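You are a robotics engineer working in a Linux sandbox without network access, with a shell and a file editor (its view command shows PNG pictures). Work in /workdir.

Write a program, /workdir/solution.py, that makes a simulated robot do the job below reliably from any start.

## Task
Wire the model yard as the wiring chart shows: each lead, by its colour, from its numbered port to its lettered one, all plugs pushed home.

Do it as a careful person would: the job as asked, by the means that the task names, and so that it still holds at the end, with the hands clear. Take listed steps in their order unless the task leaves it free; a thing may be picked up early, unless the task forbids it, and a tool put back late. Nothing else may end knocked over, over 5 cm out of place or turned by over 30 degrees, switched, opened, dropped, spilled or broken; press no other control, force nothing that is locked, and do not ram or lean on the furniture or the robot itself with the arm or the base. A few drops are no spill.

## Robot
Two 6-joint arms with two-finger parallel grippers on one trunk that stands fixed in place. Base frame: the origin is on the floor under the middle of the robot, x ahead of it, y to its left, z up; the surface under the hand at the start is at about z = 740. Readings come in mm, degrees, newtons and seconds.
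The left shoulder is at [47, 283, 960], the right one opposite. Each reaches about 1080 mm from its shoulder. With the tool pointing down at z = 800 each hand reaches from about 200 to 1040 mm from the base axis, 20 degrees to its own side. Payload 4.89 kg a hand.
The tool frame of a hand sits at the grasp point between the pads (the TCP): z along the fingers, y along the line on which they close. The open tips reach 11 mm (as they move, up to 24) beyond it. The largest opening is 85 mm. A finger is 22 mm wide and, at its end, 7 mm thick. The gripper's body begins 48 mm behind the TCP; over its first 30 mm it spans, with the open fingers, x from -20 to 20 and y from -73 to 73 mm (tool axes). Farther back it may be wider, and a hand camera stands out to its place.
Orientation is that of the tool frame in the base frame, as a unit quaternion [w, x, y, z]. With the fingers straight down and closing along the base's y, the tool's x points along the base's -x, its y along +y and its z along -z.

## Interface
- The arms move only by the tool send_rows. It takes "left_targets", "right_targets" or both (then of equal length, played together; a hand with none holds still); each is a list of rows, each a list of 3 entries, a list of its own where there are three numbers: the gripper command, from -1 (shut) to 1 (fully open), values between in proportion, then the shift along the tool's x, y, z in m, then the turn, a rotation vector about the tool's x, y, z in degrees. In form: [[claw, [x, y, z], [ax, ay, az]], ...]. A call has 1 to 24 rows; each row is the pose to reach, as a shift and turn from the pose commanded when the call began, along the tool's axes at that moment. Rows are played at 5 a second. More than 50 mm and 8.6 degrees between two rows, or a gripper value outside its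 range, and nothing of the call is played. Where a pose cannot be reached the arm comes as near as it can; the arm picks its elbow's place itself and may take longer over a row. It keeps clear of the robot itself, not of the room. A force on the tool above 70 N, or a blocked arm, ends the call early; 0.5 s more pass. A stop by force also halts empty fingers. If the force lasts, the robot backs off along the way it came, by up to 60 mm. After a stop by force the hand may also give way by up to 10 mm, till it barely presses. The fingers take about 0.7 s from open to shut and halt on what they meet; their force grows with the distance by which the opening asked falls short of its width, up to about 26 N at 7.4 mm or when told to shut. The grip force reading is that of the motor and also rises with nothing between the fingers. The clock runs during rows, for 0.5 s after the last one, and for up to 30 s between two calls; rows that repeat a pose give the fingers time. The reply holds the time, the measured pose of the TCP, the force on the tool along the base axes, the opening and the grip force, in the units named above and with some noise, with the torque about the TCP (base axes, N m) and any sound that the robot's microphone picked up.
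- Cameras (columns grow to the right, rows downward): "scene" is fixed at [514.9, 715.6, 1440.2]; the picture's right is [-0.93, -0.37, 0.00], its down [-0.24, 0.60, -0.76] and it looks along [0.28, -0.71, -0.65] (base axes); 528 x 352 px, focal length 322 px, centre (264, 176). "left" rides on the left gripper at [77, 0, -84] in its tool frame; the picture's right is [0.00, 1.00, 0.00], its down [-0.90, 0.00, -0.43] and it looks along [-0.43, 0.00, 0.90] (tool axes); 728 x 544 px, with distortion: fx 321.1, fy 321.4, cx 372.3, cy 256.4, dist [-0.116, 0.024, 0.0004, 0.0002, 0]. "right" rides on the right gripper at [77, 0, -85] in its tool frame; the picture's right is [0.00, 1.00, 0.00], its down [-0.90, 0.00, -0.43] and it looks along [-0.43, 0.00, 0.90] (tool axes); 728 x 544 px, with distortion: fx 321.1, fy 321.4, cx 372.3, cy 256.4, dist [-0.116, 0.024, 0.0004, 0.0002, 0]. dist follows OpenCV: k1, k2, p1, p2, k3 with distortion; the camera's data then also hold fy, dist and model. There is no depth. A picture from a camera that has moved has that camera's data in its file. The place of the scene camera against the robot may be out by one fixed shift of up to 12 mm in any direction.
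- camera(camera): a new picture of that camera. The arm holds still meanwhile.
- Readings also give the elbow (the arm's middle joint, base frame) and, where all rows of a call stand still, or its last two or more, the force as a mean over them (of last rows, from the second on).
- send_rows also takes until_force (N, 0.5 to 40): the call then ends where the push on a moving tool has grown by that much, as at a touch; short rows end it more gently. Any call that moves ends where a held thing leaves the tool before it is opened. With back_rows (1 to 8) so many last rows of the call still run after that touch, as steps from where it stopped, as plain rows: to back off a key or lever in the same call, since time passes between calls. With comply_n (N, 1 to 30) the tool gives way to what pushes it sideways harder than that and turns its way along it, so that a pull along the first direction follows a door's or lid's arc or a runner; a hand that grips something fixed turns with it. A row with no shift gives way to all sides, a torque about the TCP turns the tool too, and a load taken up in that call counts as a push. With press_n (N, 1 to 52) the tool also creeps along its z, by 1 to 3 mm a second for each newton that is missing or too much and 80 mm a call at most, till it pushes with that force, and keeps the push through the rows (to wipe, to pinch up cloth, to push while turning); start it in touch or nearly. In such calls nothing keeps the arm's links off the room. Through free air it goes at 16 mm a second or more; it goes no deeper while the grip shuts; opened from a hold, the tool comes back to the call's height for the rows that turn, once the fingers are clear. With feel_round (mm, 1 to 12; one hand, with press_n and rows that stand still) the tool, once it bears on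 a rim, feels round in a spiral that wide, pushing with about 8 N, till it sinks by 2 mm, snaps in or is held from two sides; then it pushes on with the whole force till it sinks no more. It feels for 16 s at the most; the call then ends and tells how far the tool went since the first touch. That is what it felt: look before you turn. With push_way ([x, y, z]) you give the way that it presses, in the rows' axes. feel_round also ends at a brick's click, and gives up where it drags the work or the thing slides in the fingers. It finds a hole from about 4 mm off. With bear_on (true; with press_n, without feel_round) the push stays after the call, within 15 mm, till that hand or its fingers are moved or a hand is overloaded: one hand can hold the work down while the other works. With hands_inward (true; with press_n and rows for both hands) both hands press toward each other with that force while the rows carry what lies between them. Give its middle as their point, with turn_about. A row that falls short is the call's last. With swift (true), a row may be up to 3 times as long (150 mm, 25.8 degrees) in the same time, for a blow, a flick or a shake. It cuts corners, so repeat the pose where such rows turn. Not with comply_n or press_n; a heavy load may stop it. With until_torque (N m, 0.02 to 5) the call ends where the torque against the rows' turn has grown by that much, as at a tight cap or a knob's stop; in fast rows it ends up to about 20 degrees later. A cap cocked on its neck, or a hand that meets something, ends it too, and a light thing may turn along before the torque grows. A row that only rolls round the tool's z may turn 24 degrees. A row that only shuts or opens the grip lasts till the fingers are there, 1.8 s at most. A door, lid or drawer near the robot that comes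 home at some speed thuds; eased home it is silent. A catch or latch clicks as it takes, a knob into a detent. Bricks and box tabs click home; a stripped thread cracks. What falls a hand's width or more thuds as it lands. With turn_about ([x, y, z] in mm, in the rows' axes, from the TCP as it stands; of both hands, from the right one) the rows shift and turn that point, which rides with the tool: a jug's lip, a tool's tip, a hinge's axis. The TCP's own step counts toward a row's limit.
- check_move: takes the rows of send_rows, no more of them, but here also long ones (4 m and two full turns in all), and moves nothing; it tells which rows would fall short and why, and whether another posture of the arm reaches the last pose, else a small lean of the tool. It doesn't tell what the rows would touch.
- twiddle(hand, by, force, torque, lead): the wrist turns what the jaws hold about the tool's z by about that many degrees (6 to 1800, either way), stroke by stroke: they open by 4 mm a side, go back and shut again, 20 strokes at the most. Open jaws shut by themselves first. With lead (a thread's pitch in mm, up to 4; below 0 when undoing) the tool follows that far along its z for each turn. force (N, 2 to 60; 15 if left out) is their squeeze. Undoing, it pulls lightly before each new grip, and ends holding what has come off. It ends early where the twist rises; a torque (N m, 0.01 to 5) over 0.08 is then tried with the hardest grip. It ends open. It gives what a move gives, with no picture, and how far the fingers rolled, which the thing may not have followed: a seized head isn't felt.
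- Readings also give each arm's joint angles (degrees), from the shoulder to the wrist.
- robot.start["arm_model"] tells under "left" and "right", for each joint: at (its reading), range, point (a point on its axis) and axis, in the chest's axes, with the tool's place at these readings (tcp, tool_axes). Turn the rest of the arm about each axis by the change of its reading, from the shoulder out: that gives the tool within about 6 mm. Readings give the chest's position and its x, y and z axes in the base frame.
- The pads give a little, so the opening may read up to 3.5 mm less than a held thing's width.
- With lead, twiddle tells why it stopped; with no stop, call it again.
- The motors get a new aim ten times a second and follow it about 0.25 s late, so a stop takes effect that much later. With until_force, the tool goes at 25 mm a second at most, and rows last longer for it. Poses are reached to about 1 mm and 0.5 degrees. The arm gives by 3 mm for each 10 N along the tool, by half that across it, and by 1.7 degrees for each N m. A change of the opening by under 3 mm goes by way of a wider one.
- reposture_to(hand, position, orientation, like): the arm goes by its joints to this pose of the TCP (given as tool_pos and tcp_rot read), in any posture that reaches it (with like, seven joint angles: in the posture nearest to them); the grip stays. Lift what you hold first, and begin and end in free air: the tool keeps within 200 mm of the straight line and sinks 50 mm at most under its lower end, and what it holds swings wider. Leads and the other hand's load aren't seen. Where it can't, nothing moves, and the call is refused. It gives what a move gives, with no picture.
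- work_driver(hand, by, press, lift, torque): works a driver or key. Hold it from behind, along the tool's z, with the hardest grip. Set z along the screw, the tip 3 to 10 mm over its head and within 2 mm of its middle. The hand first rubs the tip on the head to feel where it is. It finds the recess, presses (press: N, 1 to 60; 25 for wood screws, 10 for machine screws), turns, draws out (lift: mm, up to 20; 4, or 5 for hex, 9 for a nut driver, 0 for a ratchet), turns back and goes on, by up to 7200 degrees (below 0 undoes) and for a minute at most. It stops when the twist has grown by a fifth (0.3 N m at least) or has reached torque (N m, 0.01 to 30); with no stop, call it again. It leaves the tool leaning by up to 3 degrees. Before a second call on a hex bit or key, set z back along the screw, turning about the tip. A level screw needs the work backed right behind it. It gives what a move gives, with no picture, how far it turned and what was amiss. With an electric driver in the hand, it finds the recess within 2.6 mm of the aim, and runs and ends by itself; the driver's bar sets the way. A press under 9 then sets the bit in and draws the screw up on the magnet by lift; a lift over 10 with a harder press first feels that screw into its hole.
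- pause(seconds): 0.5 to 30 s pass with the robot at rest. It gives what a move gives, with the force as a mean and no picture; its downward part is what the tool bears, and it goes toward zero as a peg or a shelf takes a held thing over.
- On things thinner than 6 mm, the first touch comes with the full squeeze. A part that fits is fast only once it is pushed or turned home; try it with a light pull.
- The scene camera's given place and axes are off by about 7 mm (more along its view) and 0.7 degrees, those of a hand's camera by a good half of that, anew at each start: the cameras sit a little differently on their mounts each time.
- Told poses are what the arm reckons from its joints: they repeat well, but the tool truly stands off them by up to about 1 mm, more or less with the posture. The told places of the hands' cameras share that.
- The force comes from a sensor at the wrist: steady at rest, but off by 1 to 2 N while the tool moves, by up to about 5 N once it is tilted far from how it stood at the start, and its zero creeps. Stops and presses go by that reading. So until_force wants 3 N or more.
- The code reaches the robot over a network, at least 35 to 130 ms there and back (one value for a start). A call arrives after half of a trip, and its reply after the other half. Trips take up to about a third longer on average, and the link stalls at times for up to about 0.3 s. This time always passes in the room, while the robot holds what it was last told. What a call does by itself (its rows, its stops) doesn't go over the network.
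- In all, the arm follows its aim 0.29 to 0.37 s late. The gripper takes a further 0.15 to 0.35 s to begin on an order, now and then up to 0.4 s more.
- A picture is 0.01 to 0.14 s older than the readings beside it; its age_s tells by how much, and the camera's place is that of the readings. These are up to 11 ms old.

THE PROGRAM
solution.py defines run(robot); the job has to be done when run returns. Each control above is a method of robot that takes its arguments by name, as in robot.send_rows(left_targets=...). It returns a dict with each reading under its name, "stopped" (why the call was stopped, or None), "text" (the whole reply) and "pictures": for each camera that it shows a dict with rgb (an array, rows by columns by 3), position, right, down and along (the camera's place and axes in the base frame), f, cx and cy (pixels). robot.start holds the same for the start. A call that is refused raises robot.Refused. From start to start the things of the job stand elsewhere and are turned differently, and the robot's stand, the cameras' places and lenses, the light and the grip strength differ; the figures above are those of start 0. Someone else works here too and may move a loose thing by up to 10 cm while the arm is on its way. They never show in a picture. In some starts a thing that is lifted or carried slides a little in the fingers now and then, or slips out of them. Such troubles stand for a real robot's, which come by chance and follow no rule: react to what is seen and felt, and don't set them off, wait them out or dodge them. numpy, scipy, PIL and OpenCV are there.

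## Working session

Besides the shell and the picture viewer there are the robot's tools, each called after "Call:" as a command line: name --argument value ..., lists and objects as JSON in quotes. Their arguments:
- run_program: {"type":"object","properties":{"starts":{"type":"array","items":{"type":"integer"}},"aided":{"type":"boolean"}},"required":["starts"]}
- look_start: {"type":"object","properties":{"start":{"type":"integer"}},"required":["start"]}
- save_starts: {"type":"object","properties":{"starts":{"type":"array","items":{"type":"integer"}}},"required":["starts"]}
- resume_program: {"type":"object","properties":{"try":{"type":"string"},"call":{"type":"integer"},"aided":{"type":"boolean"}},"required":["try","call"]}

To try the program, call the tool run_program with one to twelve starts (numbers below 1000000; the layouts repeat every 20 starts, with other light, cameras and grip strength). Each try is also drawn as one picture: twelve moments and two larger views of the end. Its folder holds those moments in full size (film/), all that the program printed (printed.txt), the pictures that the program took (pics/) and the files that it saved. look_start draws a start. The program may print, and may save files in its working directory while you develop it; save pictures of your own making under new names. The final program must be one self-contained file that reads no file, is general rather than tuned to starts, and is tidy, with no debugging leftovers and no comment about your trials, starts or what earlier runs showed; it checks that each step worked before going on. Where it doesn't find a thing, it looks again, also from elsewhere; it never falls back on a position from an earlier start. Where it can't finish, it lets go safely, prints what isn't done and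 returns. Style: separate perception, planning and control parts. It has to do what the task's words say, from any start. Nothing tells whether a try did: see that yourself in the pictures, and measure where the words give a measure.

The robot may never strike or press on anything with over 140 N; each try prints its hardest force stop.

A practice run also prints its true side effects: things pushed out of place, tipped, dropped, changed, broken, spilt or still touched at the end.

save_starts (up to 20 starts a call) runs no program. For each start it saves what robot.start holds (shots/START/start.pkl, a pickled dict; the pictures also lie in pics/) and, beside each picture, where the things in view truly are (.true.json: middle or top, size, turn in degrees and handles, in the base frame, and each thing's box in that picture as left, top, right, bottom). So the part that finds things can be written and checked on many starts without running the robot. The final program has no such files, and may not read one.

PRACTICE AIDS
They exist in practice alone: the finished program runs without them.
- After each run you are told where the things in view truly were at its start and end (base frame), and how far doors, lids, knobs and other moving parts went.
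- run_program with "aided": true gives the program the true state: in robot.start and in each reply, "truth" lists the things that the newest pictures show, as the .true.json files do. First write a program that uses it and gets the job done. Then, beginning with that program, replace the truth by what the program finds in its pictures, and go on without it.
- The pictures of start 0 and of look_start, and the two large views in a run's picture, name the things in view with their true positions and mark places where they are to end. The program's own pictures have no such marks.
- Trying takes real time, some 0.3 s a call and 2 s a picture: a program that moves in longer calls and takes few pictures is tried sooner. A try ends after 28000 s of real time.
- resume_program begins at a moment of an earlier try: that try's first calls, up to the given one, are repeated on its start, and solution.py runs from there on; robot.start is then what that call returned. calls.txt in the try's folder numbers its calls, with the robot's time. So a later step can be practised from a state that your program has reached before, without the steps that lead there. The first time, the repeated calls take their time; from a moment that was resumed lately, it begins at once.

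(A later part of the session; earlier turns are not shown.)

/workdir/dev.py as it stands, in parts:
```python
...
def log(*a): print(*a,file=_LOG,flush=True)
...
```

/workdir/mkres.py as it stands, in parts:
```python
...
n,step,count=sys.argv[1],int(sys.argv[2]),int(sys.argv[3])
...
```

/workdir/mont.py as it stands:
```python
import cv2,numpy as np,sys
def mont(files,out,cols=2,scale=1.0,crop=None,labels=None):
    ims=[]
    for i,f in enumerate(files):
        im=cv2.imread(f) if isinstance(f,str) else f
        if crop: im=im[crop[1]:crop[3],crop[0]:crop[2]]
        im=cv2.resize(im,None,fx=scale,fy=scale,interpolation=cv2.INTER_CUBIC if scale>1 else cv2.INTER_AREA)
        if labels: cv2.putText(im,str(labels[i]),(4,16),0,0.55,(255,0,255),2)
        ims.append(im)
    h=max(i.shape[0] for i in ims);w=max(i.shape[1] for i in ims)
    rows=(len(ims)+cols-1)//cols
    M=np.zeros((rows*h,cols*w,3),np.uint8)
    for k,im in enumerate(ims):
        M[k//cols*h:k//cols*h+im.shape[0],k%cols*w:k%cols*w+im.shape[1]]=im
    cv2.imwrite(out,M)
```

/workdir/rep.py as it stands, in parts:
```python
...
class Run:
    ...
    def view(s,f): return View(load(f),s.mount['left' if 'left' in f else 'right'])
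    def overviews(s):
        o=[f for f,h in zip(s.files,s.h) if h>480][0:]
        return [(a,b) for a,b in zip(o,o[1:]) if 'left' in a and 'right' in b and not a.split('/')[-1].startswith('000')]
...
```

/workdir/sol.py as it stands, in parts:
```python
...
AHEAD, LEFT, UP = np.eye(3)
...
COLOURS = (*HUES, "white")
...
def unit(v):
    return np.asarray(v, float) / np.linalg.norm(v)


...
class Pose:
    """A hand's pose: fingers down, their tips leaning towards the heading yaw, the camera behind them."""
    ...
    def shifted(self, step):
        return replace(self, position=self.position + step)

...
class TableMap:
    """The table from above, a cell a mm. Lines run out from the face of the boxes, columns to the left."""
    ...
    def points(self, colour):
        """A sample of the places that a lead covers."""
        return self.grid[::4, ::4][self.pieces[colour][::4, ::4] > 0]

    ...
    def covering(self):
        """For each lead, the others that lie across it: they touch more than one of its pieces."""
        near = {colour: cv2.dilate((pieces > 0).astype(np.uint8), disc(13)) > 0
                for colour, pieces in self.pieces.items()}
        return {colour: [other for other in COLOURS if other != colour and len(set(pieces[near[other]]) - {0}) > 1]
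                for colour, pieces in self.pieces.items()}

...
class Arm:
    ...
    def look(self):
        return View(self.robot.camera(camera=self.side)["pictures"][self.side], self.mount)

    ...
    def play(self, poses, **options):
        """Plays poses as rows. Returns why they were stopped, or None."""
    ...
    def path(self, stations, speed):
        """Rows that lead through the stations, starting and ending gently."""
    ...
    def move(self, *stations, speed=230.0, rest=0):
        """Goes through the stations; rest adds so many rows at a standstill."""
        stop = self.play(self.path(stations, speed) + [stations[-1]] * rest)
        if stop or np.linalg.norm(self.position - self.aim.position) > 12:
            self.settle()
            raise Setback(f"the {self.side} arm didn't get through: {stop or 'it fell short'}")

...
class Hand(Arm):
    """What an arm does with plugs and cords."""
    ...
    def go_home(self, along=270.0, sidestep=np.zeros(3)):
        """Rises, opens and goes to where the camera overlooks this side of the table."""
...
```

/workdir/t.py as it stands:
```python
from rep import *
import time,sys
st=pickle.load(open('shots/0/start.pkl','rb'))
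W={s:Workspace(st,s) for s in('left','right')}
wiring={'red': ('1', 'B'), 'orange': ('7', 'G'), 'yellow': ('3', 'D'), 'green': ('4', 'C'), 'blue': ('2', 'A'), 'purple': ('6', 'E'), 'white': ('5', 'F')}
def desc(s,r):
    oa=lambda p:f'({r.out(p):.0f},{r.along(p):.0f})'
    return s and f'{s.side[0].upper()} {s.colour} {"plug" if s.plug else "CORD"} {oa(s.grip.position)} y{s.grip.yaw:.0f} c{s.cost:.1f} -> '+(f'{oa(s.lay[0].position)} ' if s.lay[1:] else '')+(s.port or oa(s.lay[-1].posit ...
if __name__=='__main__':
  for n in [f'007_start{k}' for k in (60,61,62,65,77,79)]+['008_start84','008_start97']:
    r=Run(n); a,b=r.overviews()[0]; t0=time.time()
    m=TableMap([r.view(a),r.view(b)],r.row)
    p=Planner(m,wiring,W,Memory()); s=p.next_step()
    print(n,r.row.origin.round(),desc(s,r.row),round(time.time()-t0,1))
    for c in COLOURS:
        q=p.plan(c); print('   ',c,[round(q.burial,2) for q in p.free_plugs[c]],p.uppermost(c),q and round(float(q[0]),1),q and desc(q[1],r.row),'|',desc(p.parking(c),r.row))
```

```bash
cd /workdir && python - <<'EOF'
from mont import mont
d='runs/015_start171/'
mont([d+f'map{k:02d}.jpg' for k in (1,3,4,14,21,29)],'v/a.png',2,0.7)
EOF
ls runs/015_start171/pics | grep png | tr '\n' ' '; cat rep.py
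```

```text
000_left.png 000_right.png 000_scene.png 003_left.png 004_right.png 008_left.png 011_left.png 013_left.png 016_left.png 018_left.png 021_left.png 025_right.png 028_right.png 030_right.png 033_right.png 035_right.png 038_right.png 040_right.png 044_left.png 045_right.png 049_left.png 071_left.png 072_right.png 076_right.png 099_left.png 100_right.png 104_right.png 123_left.png 124_right.png 127_left.png 144_left.png 145_right.png 149_left.png 170_left.png 171_right.png 175_right.png 196_left.png 197_right.png 200_left.png 220_left.png 221_right.png 224_left.png 242_left.png 243_right.png 245_left.png 266_left.png 267_right.png 269_left.png 285_left.png 286_right.png 288_left.png 304_left.png 305_right.png 308_left.png 331_left.png 332_right.png 334_left.png 354_left.png 355_right.png 358_left.png 362_left.png 363_right.png 367_left.png 371_left.png 372_right.png 375_right.png 379_left.png 380_right.png 384_right.png 388_left.png 389_right.png 392_right.png 414_left.png 415_right.png 417_right.png 433_left.png 434_right.png 436_right.png 452_left.png 453_right.png 456_right.png 460_left.png 461_right.png 464_right.png 468_left.png 469_right.png 473_right.png 477_left.png 478_right.png 481_right.png 503_left.png 504_right.png 506_right.png 526_left.png 527_right.png 530_right.png 549_left.png 550_right.png 553_right.png 569_left.png 570_right.png 573_left.png 574_right.png 577_left.png 582_left.png 583_right.png 586_left.png 590_left.png 591_right.png 594_left.png 598_left.png 599_right.png 602_right.png 606_left.png 607_right.png 611_right.png 615_left.png 616_right.png 619_right.png 623_left.png 624_right.png 627_left.png 628_right.png 631_right.png 635_left.png 636_right.png 639_left.png 643_left.png 644_right.png 648_left.png 652_left.png 653_right.png 656_right.png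 660_left.png 661_right.png 664_right.png 668_left.png 669_right.png 672_right.png 676_left.png 677_right.png 681_left.png 682_right.png 685_left.png 689_left.png 690_right.png 693_left.png 697_left.png 698_right.png 701_left.png 705_left.png 706_right.png 709_right.png 713_left.png 714_right.png 718_right.png 722_left.png 723_right.png 726_right.png 730_left.png 731_right.png 734_left.png 735_right.png 738_left.png 742_left.png 743_right.png 746_left.png 750_left.png 751_right.png 754_left.png 759_left.png 760_right.png 763_right.png 767_left.png 768_right.png 771_right.png 775_left.png 776_right.png 779_left.png 780_right.png 783_right.png 787_left.png 788_right.png 791_left.png 795_left.png 796_right.png 800_left.png 804_left.png 805_right.png 808_right.png 812_left.png 813_right.png 816_right.png import pickle,glob,numpy as np
from sol import *
from cam import load
class Run:
    def __init__(s,name):
        s.d='runs/'+name; c=pickle.load(open(s.d+'/cal.pkl','rb'))
        s.mount={k:v[0] for k,v in c.items()}; s.rows={k:Row(v[1],v[2]) for k,v in c.items()}
        s.row=Row(np.mean([r.origin for r in s.rows.values()],0),np.mean([r.yaw for r in s.rows.values()]))
        s.files=sorted(glob.glob(s.d+'/pics/*_left.png')+glob.glob(s.d+'/pics/*_right.png'),key=lambda f:int(f.split('/')[-1].split('_')[0]))
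        import json
        s.h=[json.load(open(f[:-3]+'json'))['position'][2]-740 for f in s.files]
    def view(s,f): return View(load(f),s.mount['left' if 'left' in f else 'right'])
    def overviews(s):
        o=[f for f,h in zip(s.files,s.h) if h>480][0:]
        return [(a,b) for a,b in zip(o,o[1:]) if 'left' in a and 'right' in b and not a.split('/')[-1].startswith('000')]
    def closeups(s): return [f for f,h in zip(s.files,s.h) if 205<h<220]
```

View /workdir/v/a.png

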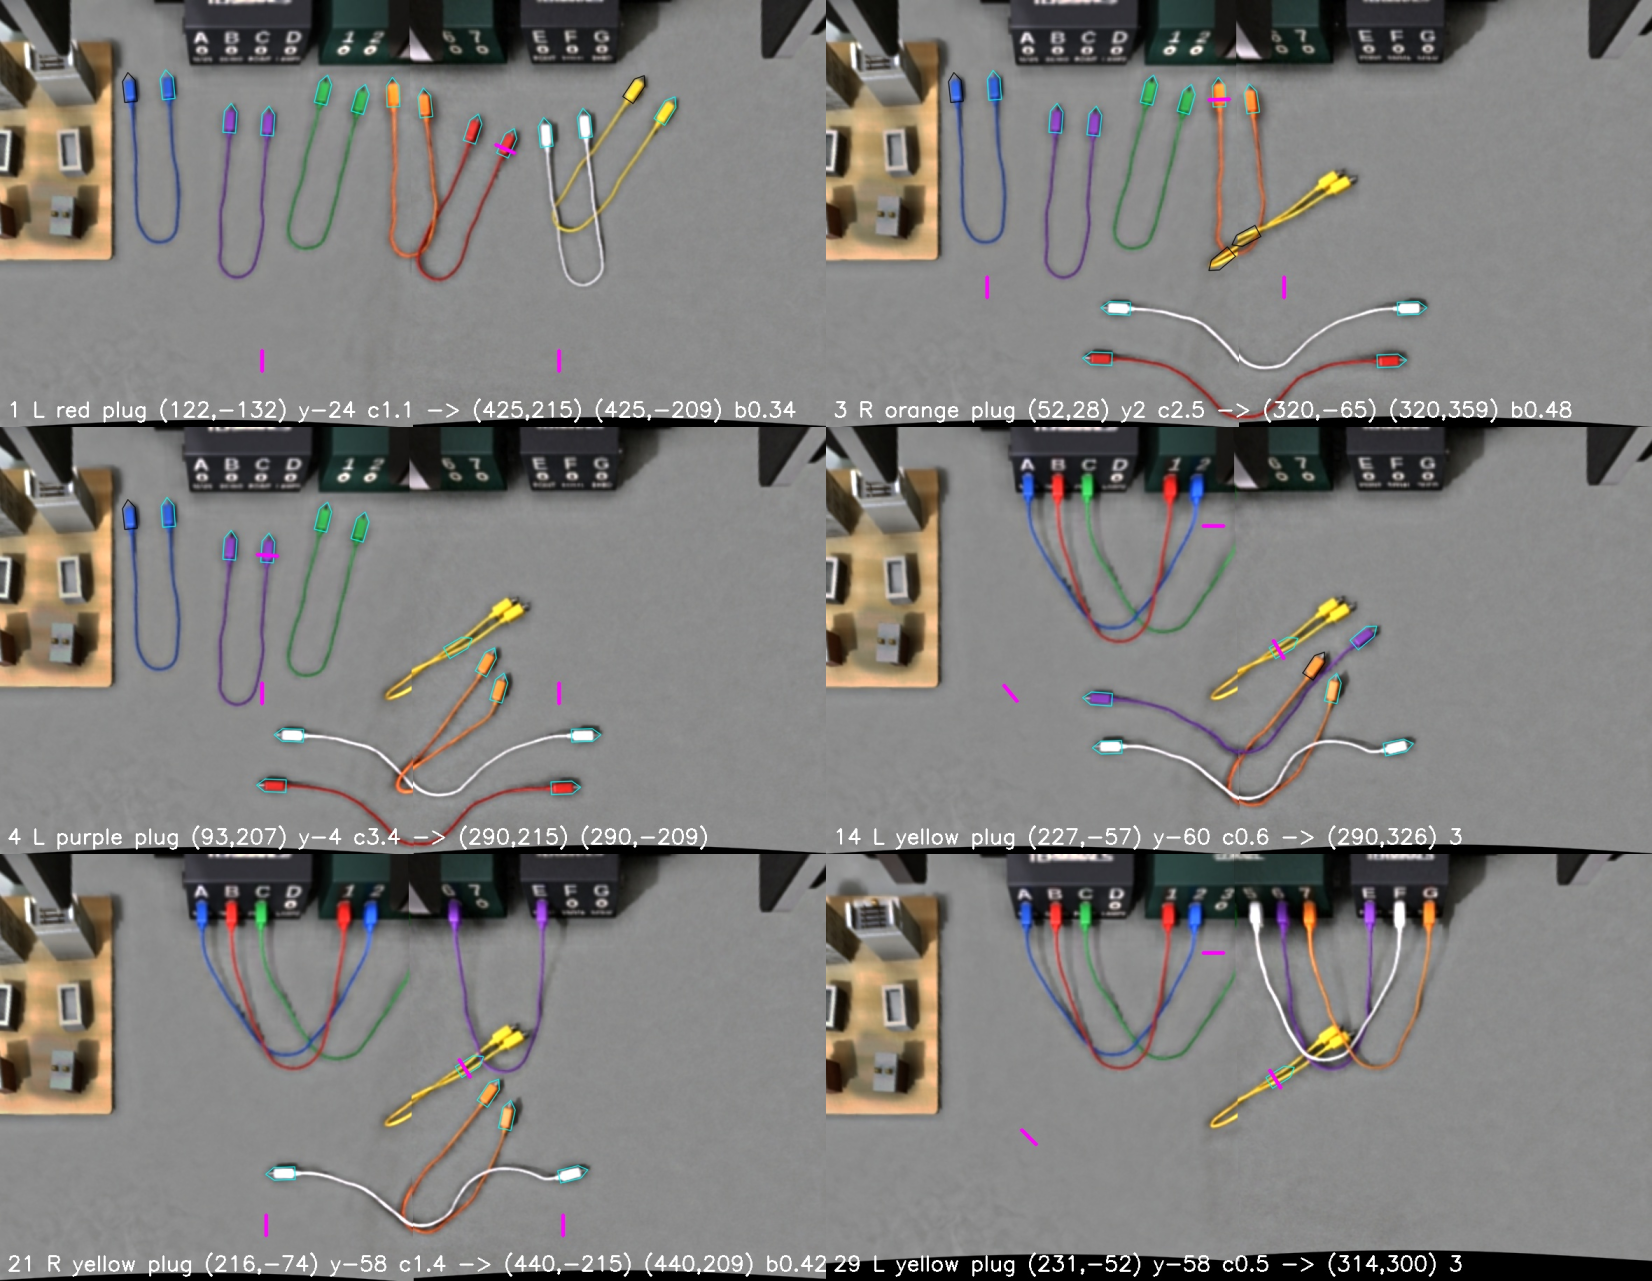

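```bash
cd /workdir && cat mkres.py mont.py; cat snaps.py | head -30; python - <<'EOF'
from mont import mont
d='runs/015_start171/pics/'
mont([d+f for f in ('076_right.png','358_left.png','375_right.png','456_right.png')],'v/a.png',2,1.1)
EOF
sed -n '/^STEP 2 /,/^STEP 3 /p' runs/015_start171/log.txt | cut -c1-140
```

```text
"""mkres.py RUN STEP NSTEPS [extra.py]: solution.py that goes on from just before the overview of a step"""
import sys,pickle,re,numpy as np
n,step,count=sys.argv[1],int(sys.argv[2]),int(sys.argv[3])
cal=pickle.load(open(f'runs/{n}/cal.pkl','rb')); st=pickle.load(open('shots/0/start.pkl','rb'))
T=open(f'runs/{n}/log.txt').read().split('STEP ')[1:]
filled={}
for s in T[:step-1]:
    h=s.splitlines()[0]; m=re.search(r' ([A-G1-7])( b[\d.]+)?$',h)
    if 'from' in h: filled.pop(h.split('from ')[1][0],None)
    elif m and 'SETBACK' not in s: filled[m[1]]=h.split()[2]
calls=[l.split() for l in open(f'runs/{n}/calls.txt')]
c=int(re.search(r'\n\s+(\d+) ',T[step-1])[1])
k=max(int(a[0]) for a,b in zip(calls,calls[1:]) if a[0].isdigit() and a[-1]==b[-1]=='camera' and int(a[0])<c)
print('resume at call',k-1,filled)
src=open('sol.py').read()+open('dev.py').read()+(open(sys.argv[4]).read() if len(sys.argv)>4 else '')+f'''
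def _run(robot):
    robot.start.setdefault("arm_model",{ {s:{'point':np.array(st['arm_model'][s]['point']).tolist()} for s in('left','right')} })
    job=Job(robot)
    for s,(m,o,y) in { {s:(v[0].tolist(),v[1].tolist(),float(v[2])) for s,v in cal.items()} }.items():
        h=job.hands[s]; h.mount=np.array(m); h.row=Row(np.array(o),y); h.settle()
    l,r=job.hands.values(); job.row=Row((l.row.origin+r.row.origin)/2,(l.row.yaw+r.row.yaw)/2)
    _pickle.dump({{s:(h.mount,h.row.origin,h.row.yaw) for s,h in job.hands.items()}},open('cal.pkl','wb'))
    job.wiring={{'red': ('1', 'B'), 'orange': ('7', 'G'), 'yellow': ('3', 'D'), 'green': ('4', 'C'), 'blue': ('2', 'A'), 'purple': ('6', 'E'), 'white': ('5', 'F')}}
    job.memory.filled={filled}
    job.MOST_STEPS={count}
    job.wire()
    print(job.undone())
'''
open('solution.py','w').write(src)
import cv2,numpy as np,sys
def mont(files,out,cols=2,scale=1.0,crop=None,labels=None):
    ims=[]
    for i,f in enumerate(files):
        im=cv2.imread(f) if isinstance(f,str) else f
        if crop: im=im[crop[1]:crop[3],crop[0]:crop[2]]
        im=cv2.resize(im,None,fx=scale,fy=scale,interpolation=cv2.INTER_CUBIC if scale>1 else cv2.INTER_AREA)
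        if labels: cv2.putText(im,str(labels[i]),(4,16),0,0.55,(255,0,255),2)
        ims.append(im)
    h=max(i.shape[0] for i in ims);w=max(i.shape[1] for i in ims)
    rows=(len(ims)+cols-1)//cols
    M=np.zeros((rows*h,cols*w,3),np.uint8)
    for k,im in enumerate(ims):
        M[k//cols*h:k//cols*h+im.shape[0],k%cols*w:k%cols*w+im.shape[1]]=im
    cv2.imwrite(out,M)
import glob,re,sys,pickle
import numpy as np
for f in sorted(sum((glob.glob(f'runs/{n}_start*/log.txt') for n in sys.argv[1:]),[])):
    c=pickle.load(open(f[:-7]+'cal.pkl','rb')); prev=None; out={'left':[],'right':[]}
    for l in open(f):
        m=re.match(r"\s+(\d+) (left|right) [\d.]+ \[(.*?)\] F \[(.*?)\] w ([\d.]+) (\w+)(.*)",l)
        if not m: continue
        p,F=np.array(eval(m[3])),np.array(eval(m[4]))
        if 'snap' in m[7] and prev is not None and p[0]-prev[0][0]<25:
            o=c[m[2]][1]; out[m[2]].append((prev[0][2]-o[2],p[2]-o[2],F[2]-prev[1][2],p[0]-o[0]))
        prev=p,F
    print(f[5:-8],*[f'{s[0]} n{len(v)} z0 %.1f z1 %.1f dFz %+.1f x %.1f | sd %.1f portz %.1f'%(*np.mean(v,0),np.std(np.array(v)[:,1]),c[s][1][2]) for s,v in out.items() if v],sep='  ')
STEP 2 R white plug (96,-247) y6 c1.7 -> (350,185) (350,-239) b0.33
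   66 right 124.1 [742.2, -296.0, 768.3] F [1.0, 0.4, 4.6] w 14.0 None []
   67 right 128.8 [735.5, -241.1, 1255.2] F [-0.1, 0.0, -0.5] w 14.0 None []
   68 right 133.8 [488.5, 91.4, 1255.8] F [-0.2, 0.0, -0.3] w 14.0 None []
   69 right 139.3 [488.5, -279.9, 856.1] F [0.1, 0.0, 0.4] w 14.0 None []
   70 right 140.7 [489.0, -288.8, 787.8] F [0.0, 0.2, 0.1] w 14.0 None []
   71 right 142.6 [488.7, -288.9, 769.2] F [0.1, 0.3, 1.5] w 14.0 TOUCH []
STEP 3 R orange plug (52,28) y2 c2.5 -> (320,-65) (320,359) b0.48
```

View /workdir/v/a.png

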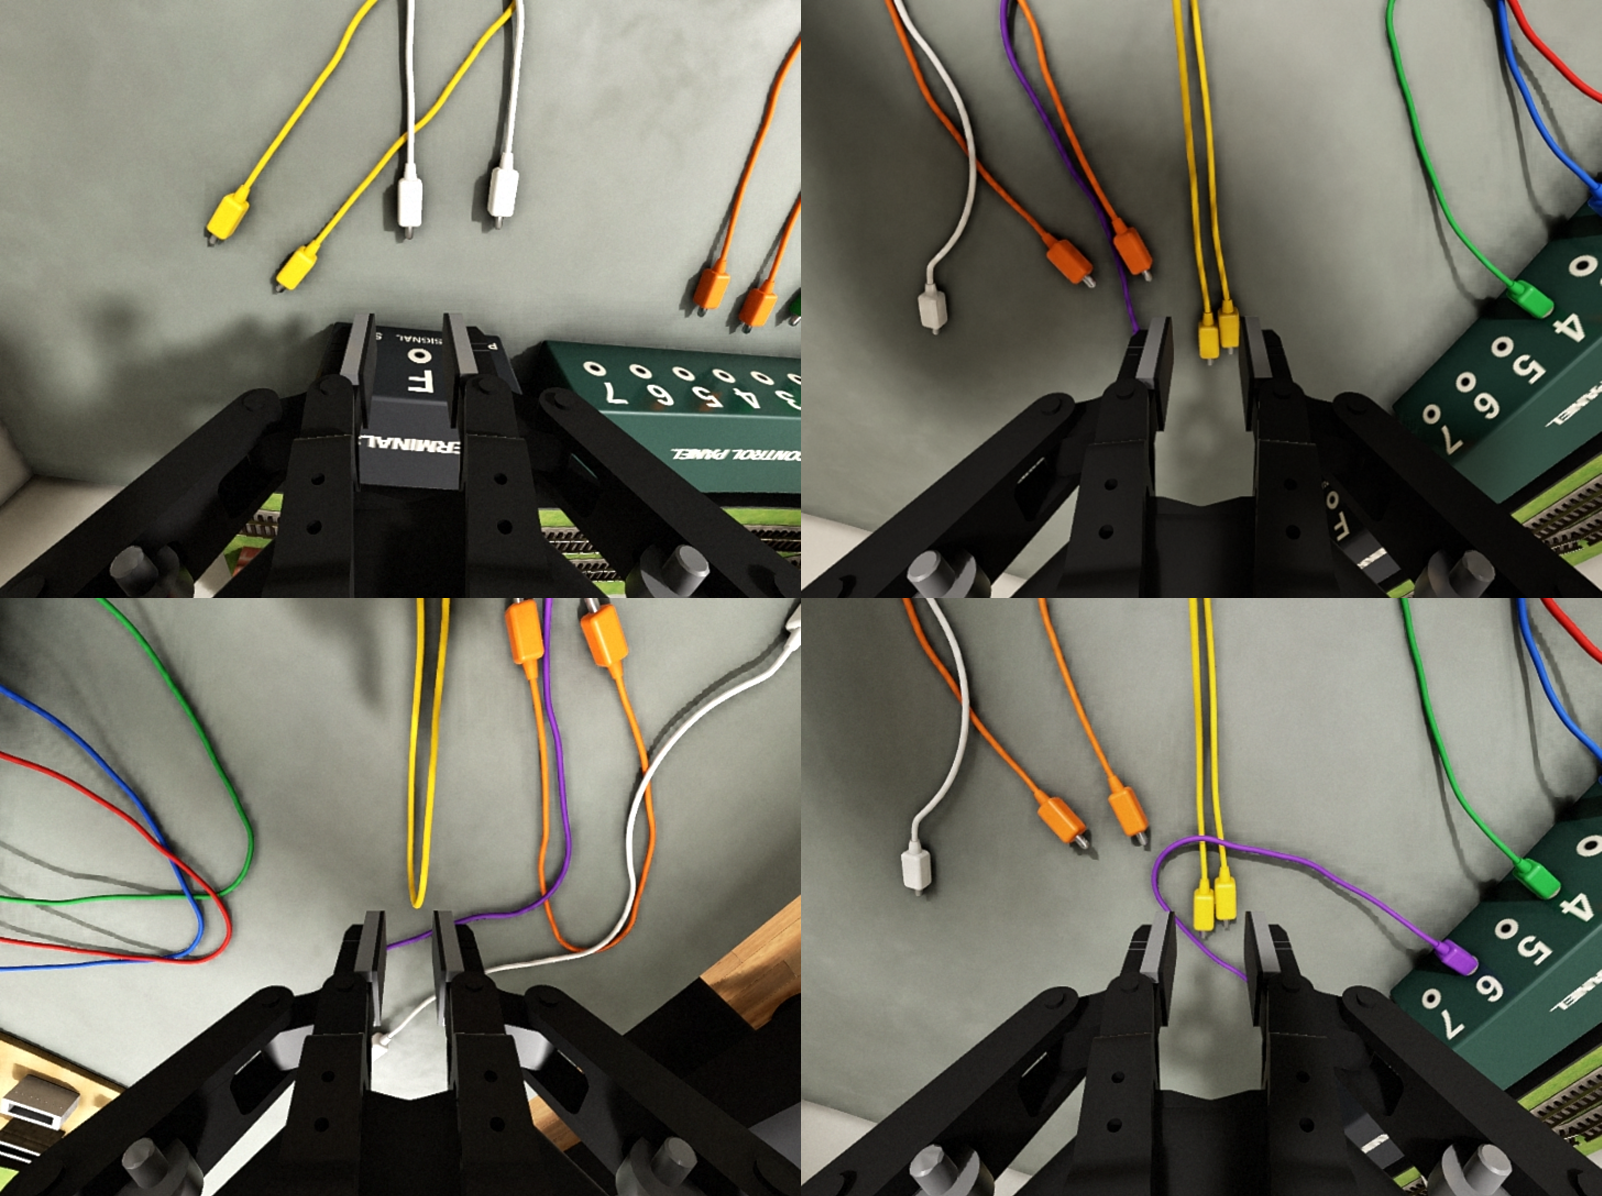

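```bash
cd /workdir && cat > x3.py <<'EOF'

_H={}
_init=Hand.__init__
def _i2(self,robot,side): _init(self,robot,side); _H[side]=self
Hand.__init__=_i2
def _c(self,step):
    o=_H['left' if self.side=='right' else 'right']
    tail=step.lift[-1].position
    eye=Pose(np.array([tail[0]-130,tail[1]+o.sign*230,850.]),-o.sign*60,50)
    o.move(eye,rest=1)
    rows=self.path(step.lift,140)
    n=0
    def snap():
        nonlocal n
        cv2.imwrite(f'w{n:02d}.jpg',o.look().rgb[...,::-1]); n+=1
    for k in range(0,len(rows),3):
        self.play(rows[k:k+3]); snap()
    for s in (1,2,3):
        self.move(self.aim.shifted(30*unit((step.arrival.position-self.aim.position))),speed=140); snap()
    o.go_home(600)
    self.move(step.arrival, speed=150, rest=6)
    self.move(*step.lay, speed=140)
Hand.carry=_c
EOF
python mkres.py 015_start171 2 1 x3.py
```

```text
resume at call 54 {}
```

Call:
resume_program --try "015_start171" --call 54 --aided true

```text
start 171: the program ran to its end; ended at 167 s after 43 calls; force stops 0; side effects: none; picture: runs/016_start171/film.png
truly, at the start (base frame, mm): red lead middle [618.0, -110.0, 743.0]; red plug middle [742.0, -137.0, 747.0], turned -110.0 degrees; red plug middle [722.0, -185.0, 747.0], turned -116.0 degrees; blue lead middle [677.0, 318.0, 743.0]; blue plug middle [800.0, 354.0, 747.0], turned -86.0 degrees; blue plug middle [804.0, 300.0, 747.0], turned -86.0 degrees; yellow lead middle [680.0, -316.0, 743.0]; yellow plug middle [799.0, -366.0, 747.0], turned -125.0 degrees; yellow plug middle [767.0, -410.0, 747.0], turned -124.0 degrees; green lead middle [668.0, 83.0, 743.0]; green plug middle [797.0, 79.0, 747.0], turned -104.0 degrees; green plug middle [784.0, 27.0, 747.0], turned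 -104.0 degrees; white lead middle [617.0, -284.0, 744.0]; white plug middle [735.0, -241.0, 747.0], turned -86.0 degrees; white plug middle [748.0, -296.0, 747.0], turned -85.0 degrees; purple lead middle [629.0, 194.0, 743.0]
truly, at the end (base frame, mm): red lead middle [384.0, -58.0, 743.0]; red plug middle [419.0, 149.0, 747.0], turned -2.0 degrees; red plug middle [414.0, -265.0, 749.0], turned -179.0 degrees; blue lead middle [677.0, 318.0, 743.0]; blue plug middle [800.0, 354.0, 747.0], turned -86.0 degrees; blue plug middle [804.0, 300.0, 747.0], turned -86.0 degrees; yellow lead middle [535.0, -4.0, 743.0]; yellow plug middle [594.0, -88.0, 749.0], turned -165.0 degrees; yellow plug middle [606.0, -126.0, 747.0], turned -143.0 degrees; green lead middle [668.0, 83.0, 743.0]; green plug middle [797.0, 79.0, 747.0], turned -104.0 degrees; green plug middle [784.0, 27.0, 747.0], turned -104.0 degrees; white lead middle [456.0, -87.0, 744.0]; white plug middle [491.0, 123.0, 747.0], turned -2.0 degrees; white plug middle [489.0, -294.0, 749.0], turned -179.0 degrees; purple lead middle [629.0, 194.0, 743.0]
['red in port 1', 'red in port B', 'orange in port 7', 'orange in port G', 'yellow in port 3', 'yellow in port D', 'green in port 4', 'green in port C', 'blue in port 2', 'blue in port A', 'purple in port 6', 'purple in port E', 'white in port 5', 'white in port F']
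```

```bash
cd /workdir && python - <<'EOF'
from mont import mont
import glob
f=sorted(glob.glob('runs/016_start171/w*.jpg')); print(len(f))
mont(f,'v/a.png',4,0.9,crop=(130,0,600,380),labels=range(len(f)))
EOF
```

```text
10
```

View /workdir/v/a.png

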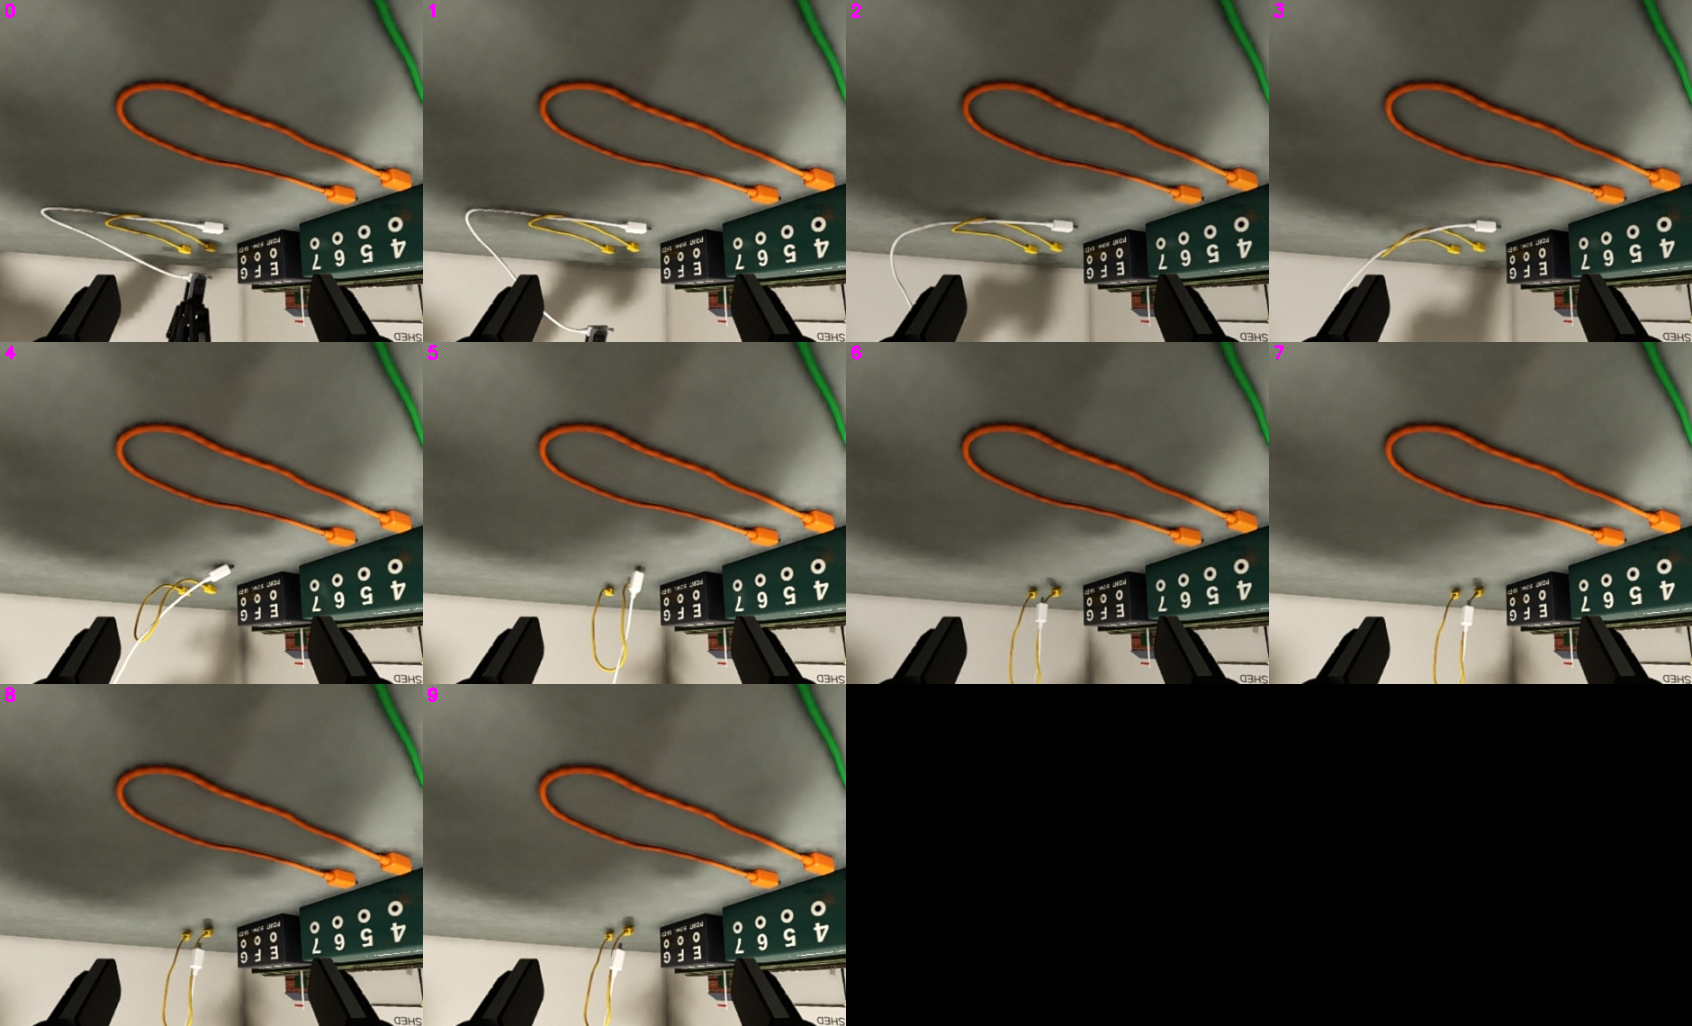

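```bash
cd /workdir && cat hang.py | head -30; cat fuzz.py; cat > hitch.py <<'EOF'
import sys,re,glob
from rep import *
from multiprocessing import Pool
def one(d):
    out=[]
    R=Run(d[5:]); ov=R.overviews()
    T=open(d+'/log.txt').read().split('STEP ')[1:]
    if len(ov)!=len(T): return [f'{d} mismatch {len(ov)} {len(T)}']
    for k,s in enumerate(T[:-1]):
        h=s.splitlines()[0]
        if not re.search(r' b[\d.]+$',h) or 'SETBACK' in s or h.count('(')<2: continue
        col=h.split()[2]
        a,b=[TableMap([R.view(f) for f in ov[j]],R.row) for j in (k,k+1)]
        mv={c:int(np.linalg.norm(a.points(c).mean(0)-b.points(c).mean(0))) for c in COLOURS if c!=col and len(a.points(c)) and len(b.points(c))}
        out.append(f'{d[5:]} {h[:70]:70s} cov {a.covering[col]} moved { {c:v for c,v in mv.items() if v>25} }')
    return out
if __name__=='__main__':
    ds=sorted(sum((glob.glob(f'runs/{n}_start*') for n in sys.argv[1:]),[]))
    with Pool(4) as p:
        for o in p.map(one,ds):
            for l in o: print(l)
EOF
nproc; timeout 550 python hitch.py 010 011 013 014 015 2>/dev/null
```

```text
import glob,re,sys,pickle
import numpy as np
A=[]
for f in sorted(sum((glob.glob(f'runs/{n}_start*/log.txt') for n in sys.argv[1:]),[])):
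    c=pickle.load(open(f[:-7]+'cal.pkl','rb')); B=[]
    for s in open(f).read().split('STEP ')[1:]:
        R=[]
        for l in s.splitlines()[1:]:
            m=re.match(r"\s+(\d+) (left|right) [\d.]+ \[(.*?)\] F \[(.*?)\] w ([\d.]+) (\w+)(.*)",l)
            if m and float(m[5])<15: R.append((m[2],np.array(eval(m[3])),np.array(eval(m[4])),'snap' in m[7],m[6]))
        k=[i for i,r in enumerate(R) if r[3]]
        if not k or 'from' in s.splitlines()[0]: continue
        k=k[0]; side=R[0][0]; pz=c[side][1][2]
        B.append((R[0][1][2]-(pz-33+27.5),R[0][2][2]-R[1][2][2],R[k-1][1][2]-pz-20.5,R[k][1][2]-pz-20.5,R[k][2][2]-R[k-1][2][2],sum(r[4]=='TOUCH' for r in R[:k])))
    if B: print(f[5:-8],'pick %+.1f Fz %.1f | aim %+.1f end %+.1f dF %+.1f misses %.2f'%tuple(np.mean(B,0))); A+=B
A=np.array(A)
for lo,hi in((-3,0),(0,.7),(.7,1.4),(1.4,2.1),(2.1,2.8),(2.8,6)):
    m=(A[:,0]>=lo)&(A[:,0]<hi)
    if m.any(): print(lo,hi,m.sum(),A[m].mean(0).round(2))
from t import *
import re,random,traceback,warnings
warnings.simplefilter('error')
random.seed(int(sys.argv[1])); t_end=time.time()+float(sys.argv[2]); jobs=[]
for d in sorted(glob.glob('runs/01[0134]_start*')+glob.glob('runs/00[89]_start*')):
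    r=Run(d[5:]); T=open(r.d+'/log.txt').read().split('STEP ')[1:]
    jobs+=[(r,k,T) for k in range(1,min(len(T),len(r.overviews()))+1)]
random.shuffle(jobs); n=bad=none=0; worst=0
for r,step,T in jobs:
    if time.time()>t_end: break
    a,b=r.overviews()[step-1]; mem=Memory()
    for s in T[:step-1]:
        h=s.splitlines()[0]; m=re.search(r' ([A-G1-7])( b[\d.]+)?$',h)
        if 'None' in h: continue
        if 'from' in h: mem.filled.pop(h.split('from ')[1][0],None)
        elif m and 'SETBACK' not in s: mem.filled[m[1]]=h.split()[2]; mem.moves[h.split()[2]]=0
        elif 'SETBACK' not in s: mem.moves[h.split()[2]]+=1
    mode=random.random()
    if mode<0.25 and mem.filled: mem.filled.pop(random.choice(list(mem.filled)))
    elif mode<0.5:
        c=random.choice(COLOURS); mem.filled[random.choice(wiring[c])]=c
    t0=time.time()
    try:
        m=TableMap([r.view(a),r.view(b)],r.row,mem.filled)
        if 0.5<mode<0.75:
            for c in COLOURS:
                for p in m.plugs(c):
                    if random.random()<0.6: mem.failures+=[(c,p.centre)]*2
        if 0.75<mode<0.82:
            m.evidence[random.choice(COLOURS)][:]=0
        s=Planner(m,wiring,W,mem).next_step(); n+=1; worst=max(worst,time.time()-t0)
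        if s is None and len(mem.filled)<14: none+=1; print('none',r.d,step,round(mode,2),len(mem.filled))
    except Exception: bad+=1; print(r.d,step,round(mode,2),traceback.format_exc()[-400:])
print(n,'bad',bad,'none',none,'worst',round(worst,1))
2
010_start122 1 R orange plug (47,-14) y14 c1.2 -> (425,215) (425,-209) b0.46        cov ['red'] moved {}
010_start126 1 L orange plug (54,-2) y-12 c1.2 -> (425,215) (425,-209) b0.20        cov ['green'] moved {}
010_start127 1 R white plug (120,-168) y20 c1.2 -> (425,-215) (425,209) b0.28       cov ['yellow'] moved {'yellow': 244}
010_start127 2 L orange plug (49,-45) y22 c2.4 -> (365,275) (365,-149) b0.33        cov ['red'] moved {'red': 28}
010_start128 1 L red plug (92,-114) y-24 c1.2 -> (440,215) (440,-209) b0.58         cov ['orange'] moved {}
010_start129 1 L red plug (106,-121) y-30 c1.2 -> (425,215) (425,-209) b0.57        cov ['green'] moved {}
011_start130 1 R red plug (148,-88) y2 c1.4 -> (395,-215) (395,209) b0.31           cov ['white'] moved {'white': 36}
011_start131 1 L red plug (121,-131) y-22 c1.2 -> (425,215) (425,-209) b0.34        cov ['orange'] moved {}
011_start131 2 R white plug (96,-246) y6 c1.8 -> (350,185) (350,-239) b0.32         cov ['yellow'] moved {'yellow': 321}
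011_start131 3 R orange plug (51,28) y2 c2.5 -> (320,-95) (320,329) b0.55           cov ['yellow'] moved {}
011_start131 8 L red plug (424,-208) y-88 c4.2 -> (455,275) (455,-149) b0.25        cov ['green'] moved {}
011_start132 1 L red plug (97,-116) y-6 c1.2 -> (425,215) (425,-209) b0.32          cov ['orange'] moved {}
011_start134 1 L white plug (142,-227) y-22 c1.2 -> (425,215) (425,-209) b0.39      cov ['red'] moved {}
011_start136 1 R orange plug (52,-36) y2 c1.2 -> (425,-185) (425,239) b0.43         cov ['red'] moved {}
011_start138 1 R orange plug (63,-1) y10 c1.2 -> (440,-215) (440,209) b0.22         cov ['red'] moved {}
011_start138 2 L white plug (40,-166) y12 c1.8 -> (395,275) (395,-149) b0.28        cov ['red'] moved {'red': 192}
011_start138 3 L green plug (61,73) y-4 c2.6 -> (320,305) (320,-119) b0.41          cov ['purple'] moved {}
011_start138 8 R yellow plug (160,-290) y-0 c3.4 -> (440,-425) (440,-1) b0.52       cov ['green'] moved {}
013_start140 1 R yellow plug (114,-354) y-30 c1.1 -> (440,215) (440,-209) b0.60     cov ['white'] moved {'white': 137}
013_start140 2 R red plug (134,-69) y12 c1.5 -> (365,-215) (365,209) b0.79          cov ['white'] moved {'white': 44}
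013_start144 1 L green plug (92,99) y-24 c1.1 -> (425,215) (425,-209) b0.23         cov ['purple'] moved {}
013_start144 2 L purple plug (122,245) y22 c1.7 -> (425,-5) (425,419) b0.49         cov ['orange'] moved {}
013_start145 1 L red plug (53,-122) y-18 c1.1 -> (425,215) (425,-209) b0.43         cov ['orange'] moved {'orange': 28}
013_start151 1 L red plug (122,-133) y-22 c1.1 -> (425,215) (425,-209) b0.34        cov ['orange'] moved {}
013_start151 2 R white plug (97,-247) y4 c1.7 -> (350,185) (350,-239) b0.32         cov ['yellow'] moved {'yellow': 324}
013_start151 3 R orange plug (51,30) y4 c2.8 -> (335,-95) (335,329) b0.52           cov ['yellow'] moved {}
013_start153 1 L orange plug (100,-49) y22 c1.1 -> (425,215) (425,-209) b0.42       cov ['red'] moved {'red': 80}
013_start153 2 L green plug (55,81) y-16 c1.6 -> (425,365) (425,-59) b0.42          cov ['blue'] moved {'blue': 30}
013_start153 10 R orange plug (430,-207) y-84 c3.6 -> (380,35) (380,-389) b0.31     cov ['green'] moved {}
013_start157 1 L orange plug (58,-30) y-12 c1.1 -> (425,215) (425,-209) b0.56       cov ['green'] moved {'green': 41}
013_start157 2 L blue plug (84,344) y22 c1.9 -> (395,-35) (395,389) b0.23           cov ['purple'] moved {}
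013_start157 3 L orange plug (427,-208) y-90 c3.5 -> (320,95) (320,-329) b0.25      cov ['blue'] moved {'blue': 71}
013_start158 1 R orange plug (62,-0) y14 c1.1 -> (440,-215) (440,209) b0.22         cov ['red'] moved {}
013_start158 2 L white plug (42,-167) y12 c1.7 -> (410,425) (410,1) b0.30           cov ['red'] moved {}
014_start163 15 R purple plug (426,-419) y-90 c3.6 -> (305,95) (305,-329) b0.29     cov ['orange'] moved {}
014_start167 1 R white plug (120,-169) y20 c1.1 -> (425,-215) (425,209) b0.29       cov ['yellow'] moved {'yellow': 288}
014_start167 2 L orange plug (49,-46) y22 c2.2 -> (365,275) (365,-149) b0.31        cov ['red'] moved {}
014_start167 8 L purple plug (192,-145) y-142 c1.8 -> (335,275) (335,-149) b0.36    cov ['red', 'orange'] moved {}
014_start170 1 R red plug (150,-89) y2 c1.3 -> (395,-215) (395,209) b0.30           cov ['white'] moved {'white': 39}
014_start170 21 R red plug (394,-194) y-86 c3.1 -> (365,155) (365,-269) b0.34       cov ['orange'] moved {}
014_start179 7 L red plug (261,99) y-122 c2.2 -> (275,155) (275,-269) b0.33         cov ['blue'] moved {}
014_start179 15 L purple plug (345,160) y86 c3.7 -> (380,-5) (380,419) b0.14        cov ['orange'] moved {'orange': 36}
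015_start160 1 R yellow plug (114,-353) y-30 c1.1 -> (440,215) (440,-209) b0.60     cov ['white'] moved {'white': 135}
015_start160 4 R green plug (325,229) y-42 c1.9 -> (365,-215) (365,209) b0.33       cov ['yellow'] moved {}
015_start160 5 R yellow plug (432,196) y88 c3.8 -> (410,-275) (410,149) b0.26       cov ['purple'] moved {}
015_start160 9 R red plug (134,-69) y12 c3.0 -> (275,-245) (275,179) b0.62          cov ['white'] moved {}
015_start160 10 L orange plug (105,-23) y18 c3.2 -> (395,335) (395,-89) b0.54       cov ['white'] moved {'white': 260}
015_start160 12 R white plug (325,-234) y-157 c3.2 -> (275,-455) (275,-31) b0.74    cov ['red'] moved {}
015_start162 7 L green plug (234,21) y-18 c3.2 -> (395,365) (395,-59) b0.37         cov ['orange'] moved {}
015_start162 8 R orange plug (318,297) y90 c3.1 -> (425,-335) (425,89) b0.68        cov ['green'] moved {}
015_start171 1 L red plug (122,-132) y-24 c1.1 -> (425,215) (425,-209) b0.34        cov ['orange'] moved {}
015_start171 2 R white plug (96,-247) y6 c1.7 -> (350,185) (350,-239) b0.33         cov ['yellow'] moved {'yellow': 236}
015_start171 5 L white plug (350,-237) y-88 c3.8 -> (365,245) (365,-179) b0.41      cov ['orange'] moved {}
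015_start171 6 R white plug (362,231) y88 c5.5 -> (365,-245) (365,179) b0.49        cov ['orange'] moved {}
015_start178 1 R orange plug (63,0) y16 c1.1 -> (440,-215) (440,209) b0.21          cov ['red'] moved {}
015_start178 2 L white plug (42,-167) y12 c1.5 -> (380,305) (380,-119) b0.31        cov ['red'] moved {}
015_start178 8 R white plug (382,-118) y-86 c3.6 -> (425,-25) (425,-449) b0.65      cov ['yellow'] moved {}
015_start178 9 L green plug (346,206) y92 c2.2 -> (440,25) (440,449) b0.29          cov ['yellow'] moved {}
```

```bash
cd /workdir && cat > x3.py <<'EOF'

_H={}
_init=Hand.__init__
def _i2(self,robot,side): _init(self,robot,side); _H[side]=self
Hand.__init__=_i2
def _c(self,step):
    o=_H['left' if self.side=='right' else 'right']
    tail=step.lift[-1].position
    eye=Pose(np.array([tail[0]-220,tail[1]+o.sign*150,900.]),-o.sign*35,75)
    self.move(*step.lift,speed=140,rest=2)
    o.move(eye,rest=1)
    n=0
    def snap():
        nonlocal n
        cv2.imwrite(f'w{n:02d}.jpg',o.look().rgb[::-1,::-1,::-1]); n+=1
    snap()
    top=self.aim
    self.play([top.shifted(-45*UP),top]*6+[top]*3); snap()
    self.play([top.shifted(-45*UP),top.shifted(-90*UP),top.shifted(-45*UP),top]*3+[top]*3); snap()
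    self.play([top.shifted(-30*UP),top.shifted(-60*UP),top.shifted(-90*UP),top.shifted(-90*UP),top,top]*3+[top]*3,swift=True); snap()
    self.move(top.shifted(-60*AHEAD),speed=100,rest=3);snap()
    t2=self.aim
    self.play([t2.shifted(-45*UP),t2]*6+[t2]*3); snap()
    self.move(t2.shifted(100*UP),speed=100,rest=3);snap()
    t2=self.aim
    self.play([t2.shifted(-45*UP),t2]*6+[t2]*3); snap()
    o.go_home(600)
    self.move(step.arrival, speed=150, rest=6)
    self.move(*step.lay, speed=140)
Hand.carry=_c
EOF
python mkres.py 015_start171 2 1 x3.py
```

```text
resume at call 54 {}
```

Call:
resume_program --try "015_start171" --call 54 --aided true

```text
start 171: the program ran to its end; ended at 183 s after 38 calls; force stops 0; side effects: none; picture: runs/017_start171/film.png
truly, at the start (base frame, mm): red lead middle [618.0, -110.0, 743.0]; red plug middle [742.0, -137.0, 747.0], turned -110.0 degrees; red plug middle [722.0, -185.0, 747.0], turned -116.0 degrees; blue lead middle [677.0, 318.0, 743.0]; blue plug middle [800.0, 354.0, 747.0], turned -86.0 degrees; blue plug middle [804.0, 300.0, 747.0], turned -86.0 degrees; yellow lead middle [680.0, -316.0, 743.0]; yellow plug middle [799.0, -366.0, 747.0], turned -125.0 degrees; yellow plug middle [767.0, -410.0, 747.0], turned -124.0 degrees; green lead middle [668.0, 83.0, 743.0]; green plug middle [797.0, 79.0, 747.0], turned -104.0 degrees; green plug middle [784.0, 27.0, 747.0], turned -104.0 degrees; white lead middle [617.0, -284.0, 744.0]; white plug middle [735.0, -241.0, 747.0], turned -86.0 degrees; white plug middle [748.0, -296.0, 747.0], turned -85.0 degrees; purple lead middle [629.0, 194.0, 743.0]
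truly, at the end (base frame, mm): red lead middle [384.0, -58.0, 743.0]; red plug middle [419.0, 149.0, 747.0], turned -2.0 degrees; red plug middle [414.0, -265.0, 749.0], turned -179.0 degrees; blue lead middle [677.0, 318.0, 743.0]; blue plug middle [800.0, 354.0, 747.0], turned -86.0 degrees; blue plug middle [804.0, 300.0, 747.0], turned -86.0 degrees; yellow lead middle [673.0, -302.0, 743.0]; yellow plug middle [780.0, -348.0, 747.0], turned -136.0 degrees; yellow plug middle [765.0, -404.0, 747.0], turned -136.0 degrees; green lead middle [668.0, 83.0, 743.0]; green plug middle [797.0, 79.0, 747.0], turned -104.0 degrees; green plug middle [784.0, 27.0, 747.0], turned -104.0 degrees; white lead middle [458.0, -85.0, 743.0]; white plug middle [491.0, 126.0, 747.0], turned -1.0 degrees; white plug middle [490.0, -294.0, 749.0], turned -179.0 degrees; purple lead middle [629.0, 194.0, 743.0]
['red in port 1', 'red in port B', 'orange in port 7', 'orange in port G', 'yellow in port 3', 'yellow in port D', 'green in port 4', 'green in port C', 'blue in port 2', 'blue in port A', 'purple in port 6', 'purple in port E', 'white in port 5', 'white in port F']
```

```bash
cd /workdir && cat > w.py <<'EOF'
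from mont import mont
import glob,sys
d=sorted(glob.glob('runs/*'))[-1]
f=sorted(glob.glob(d+'/w*.jpg')); print(d,len(f))
mont(f,'v/a.png',4,1.0,crop=(160,150,570,544),labels=range(len(f)))
EOF
python w.py
```

```text
runs/017_start171 8
```

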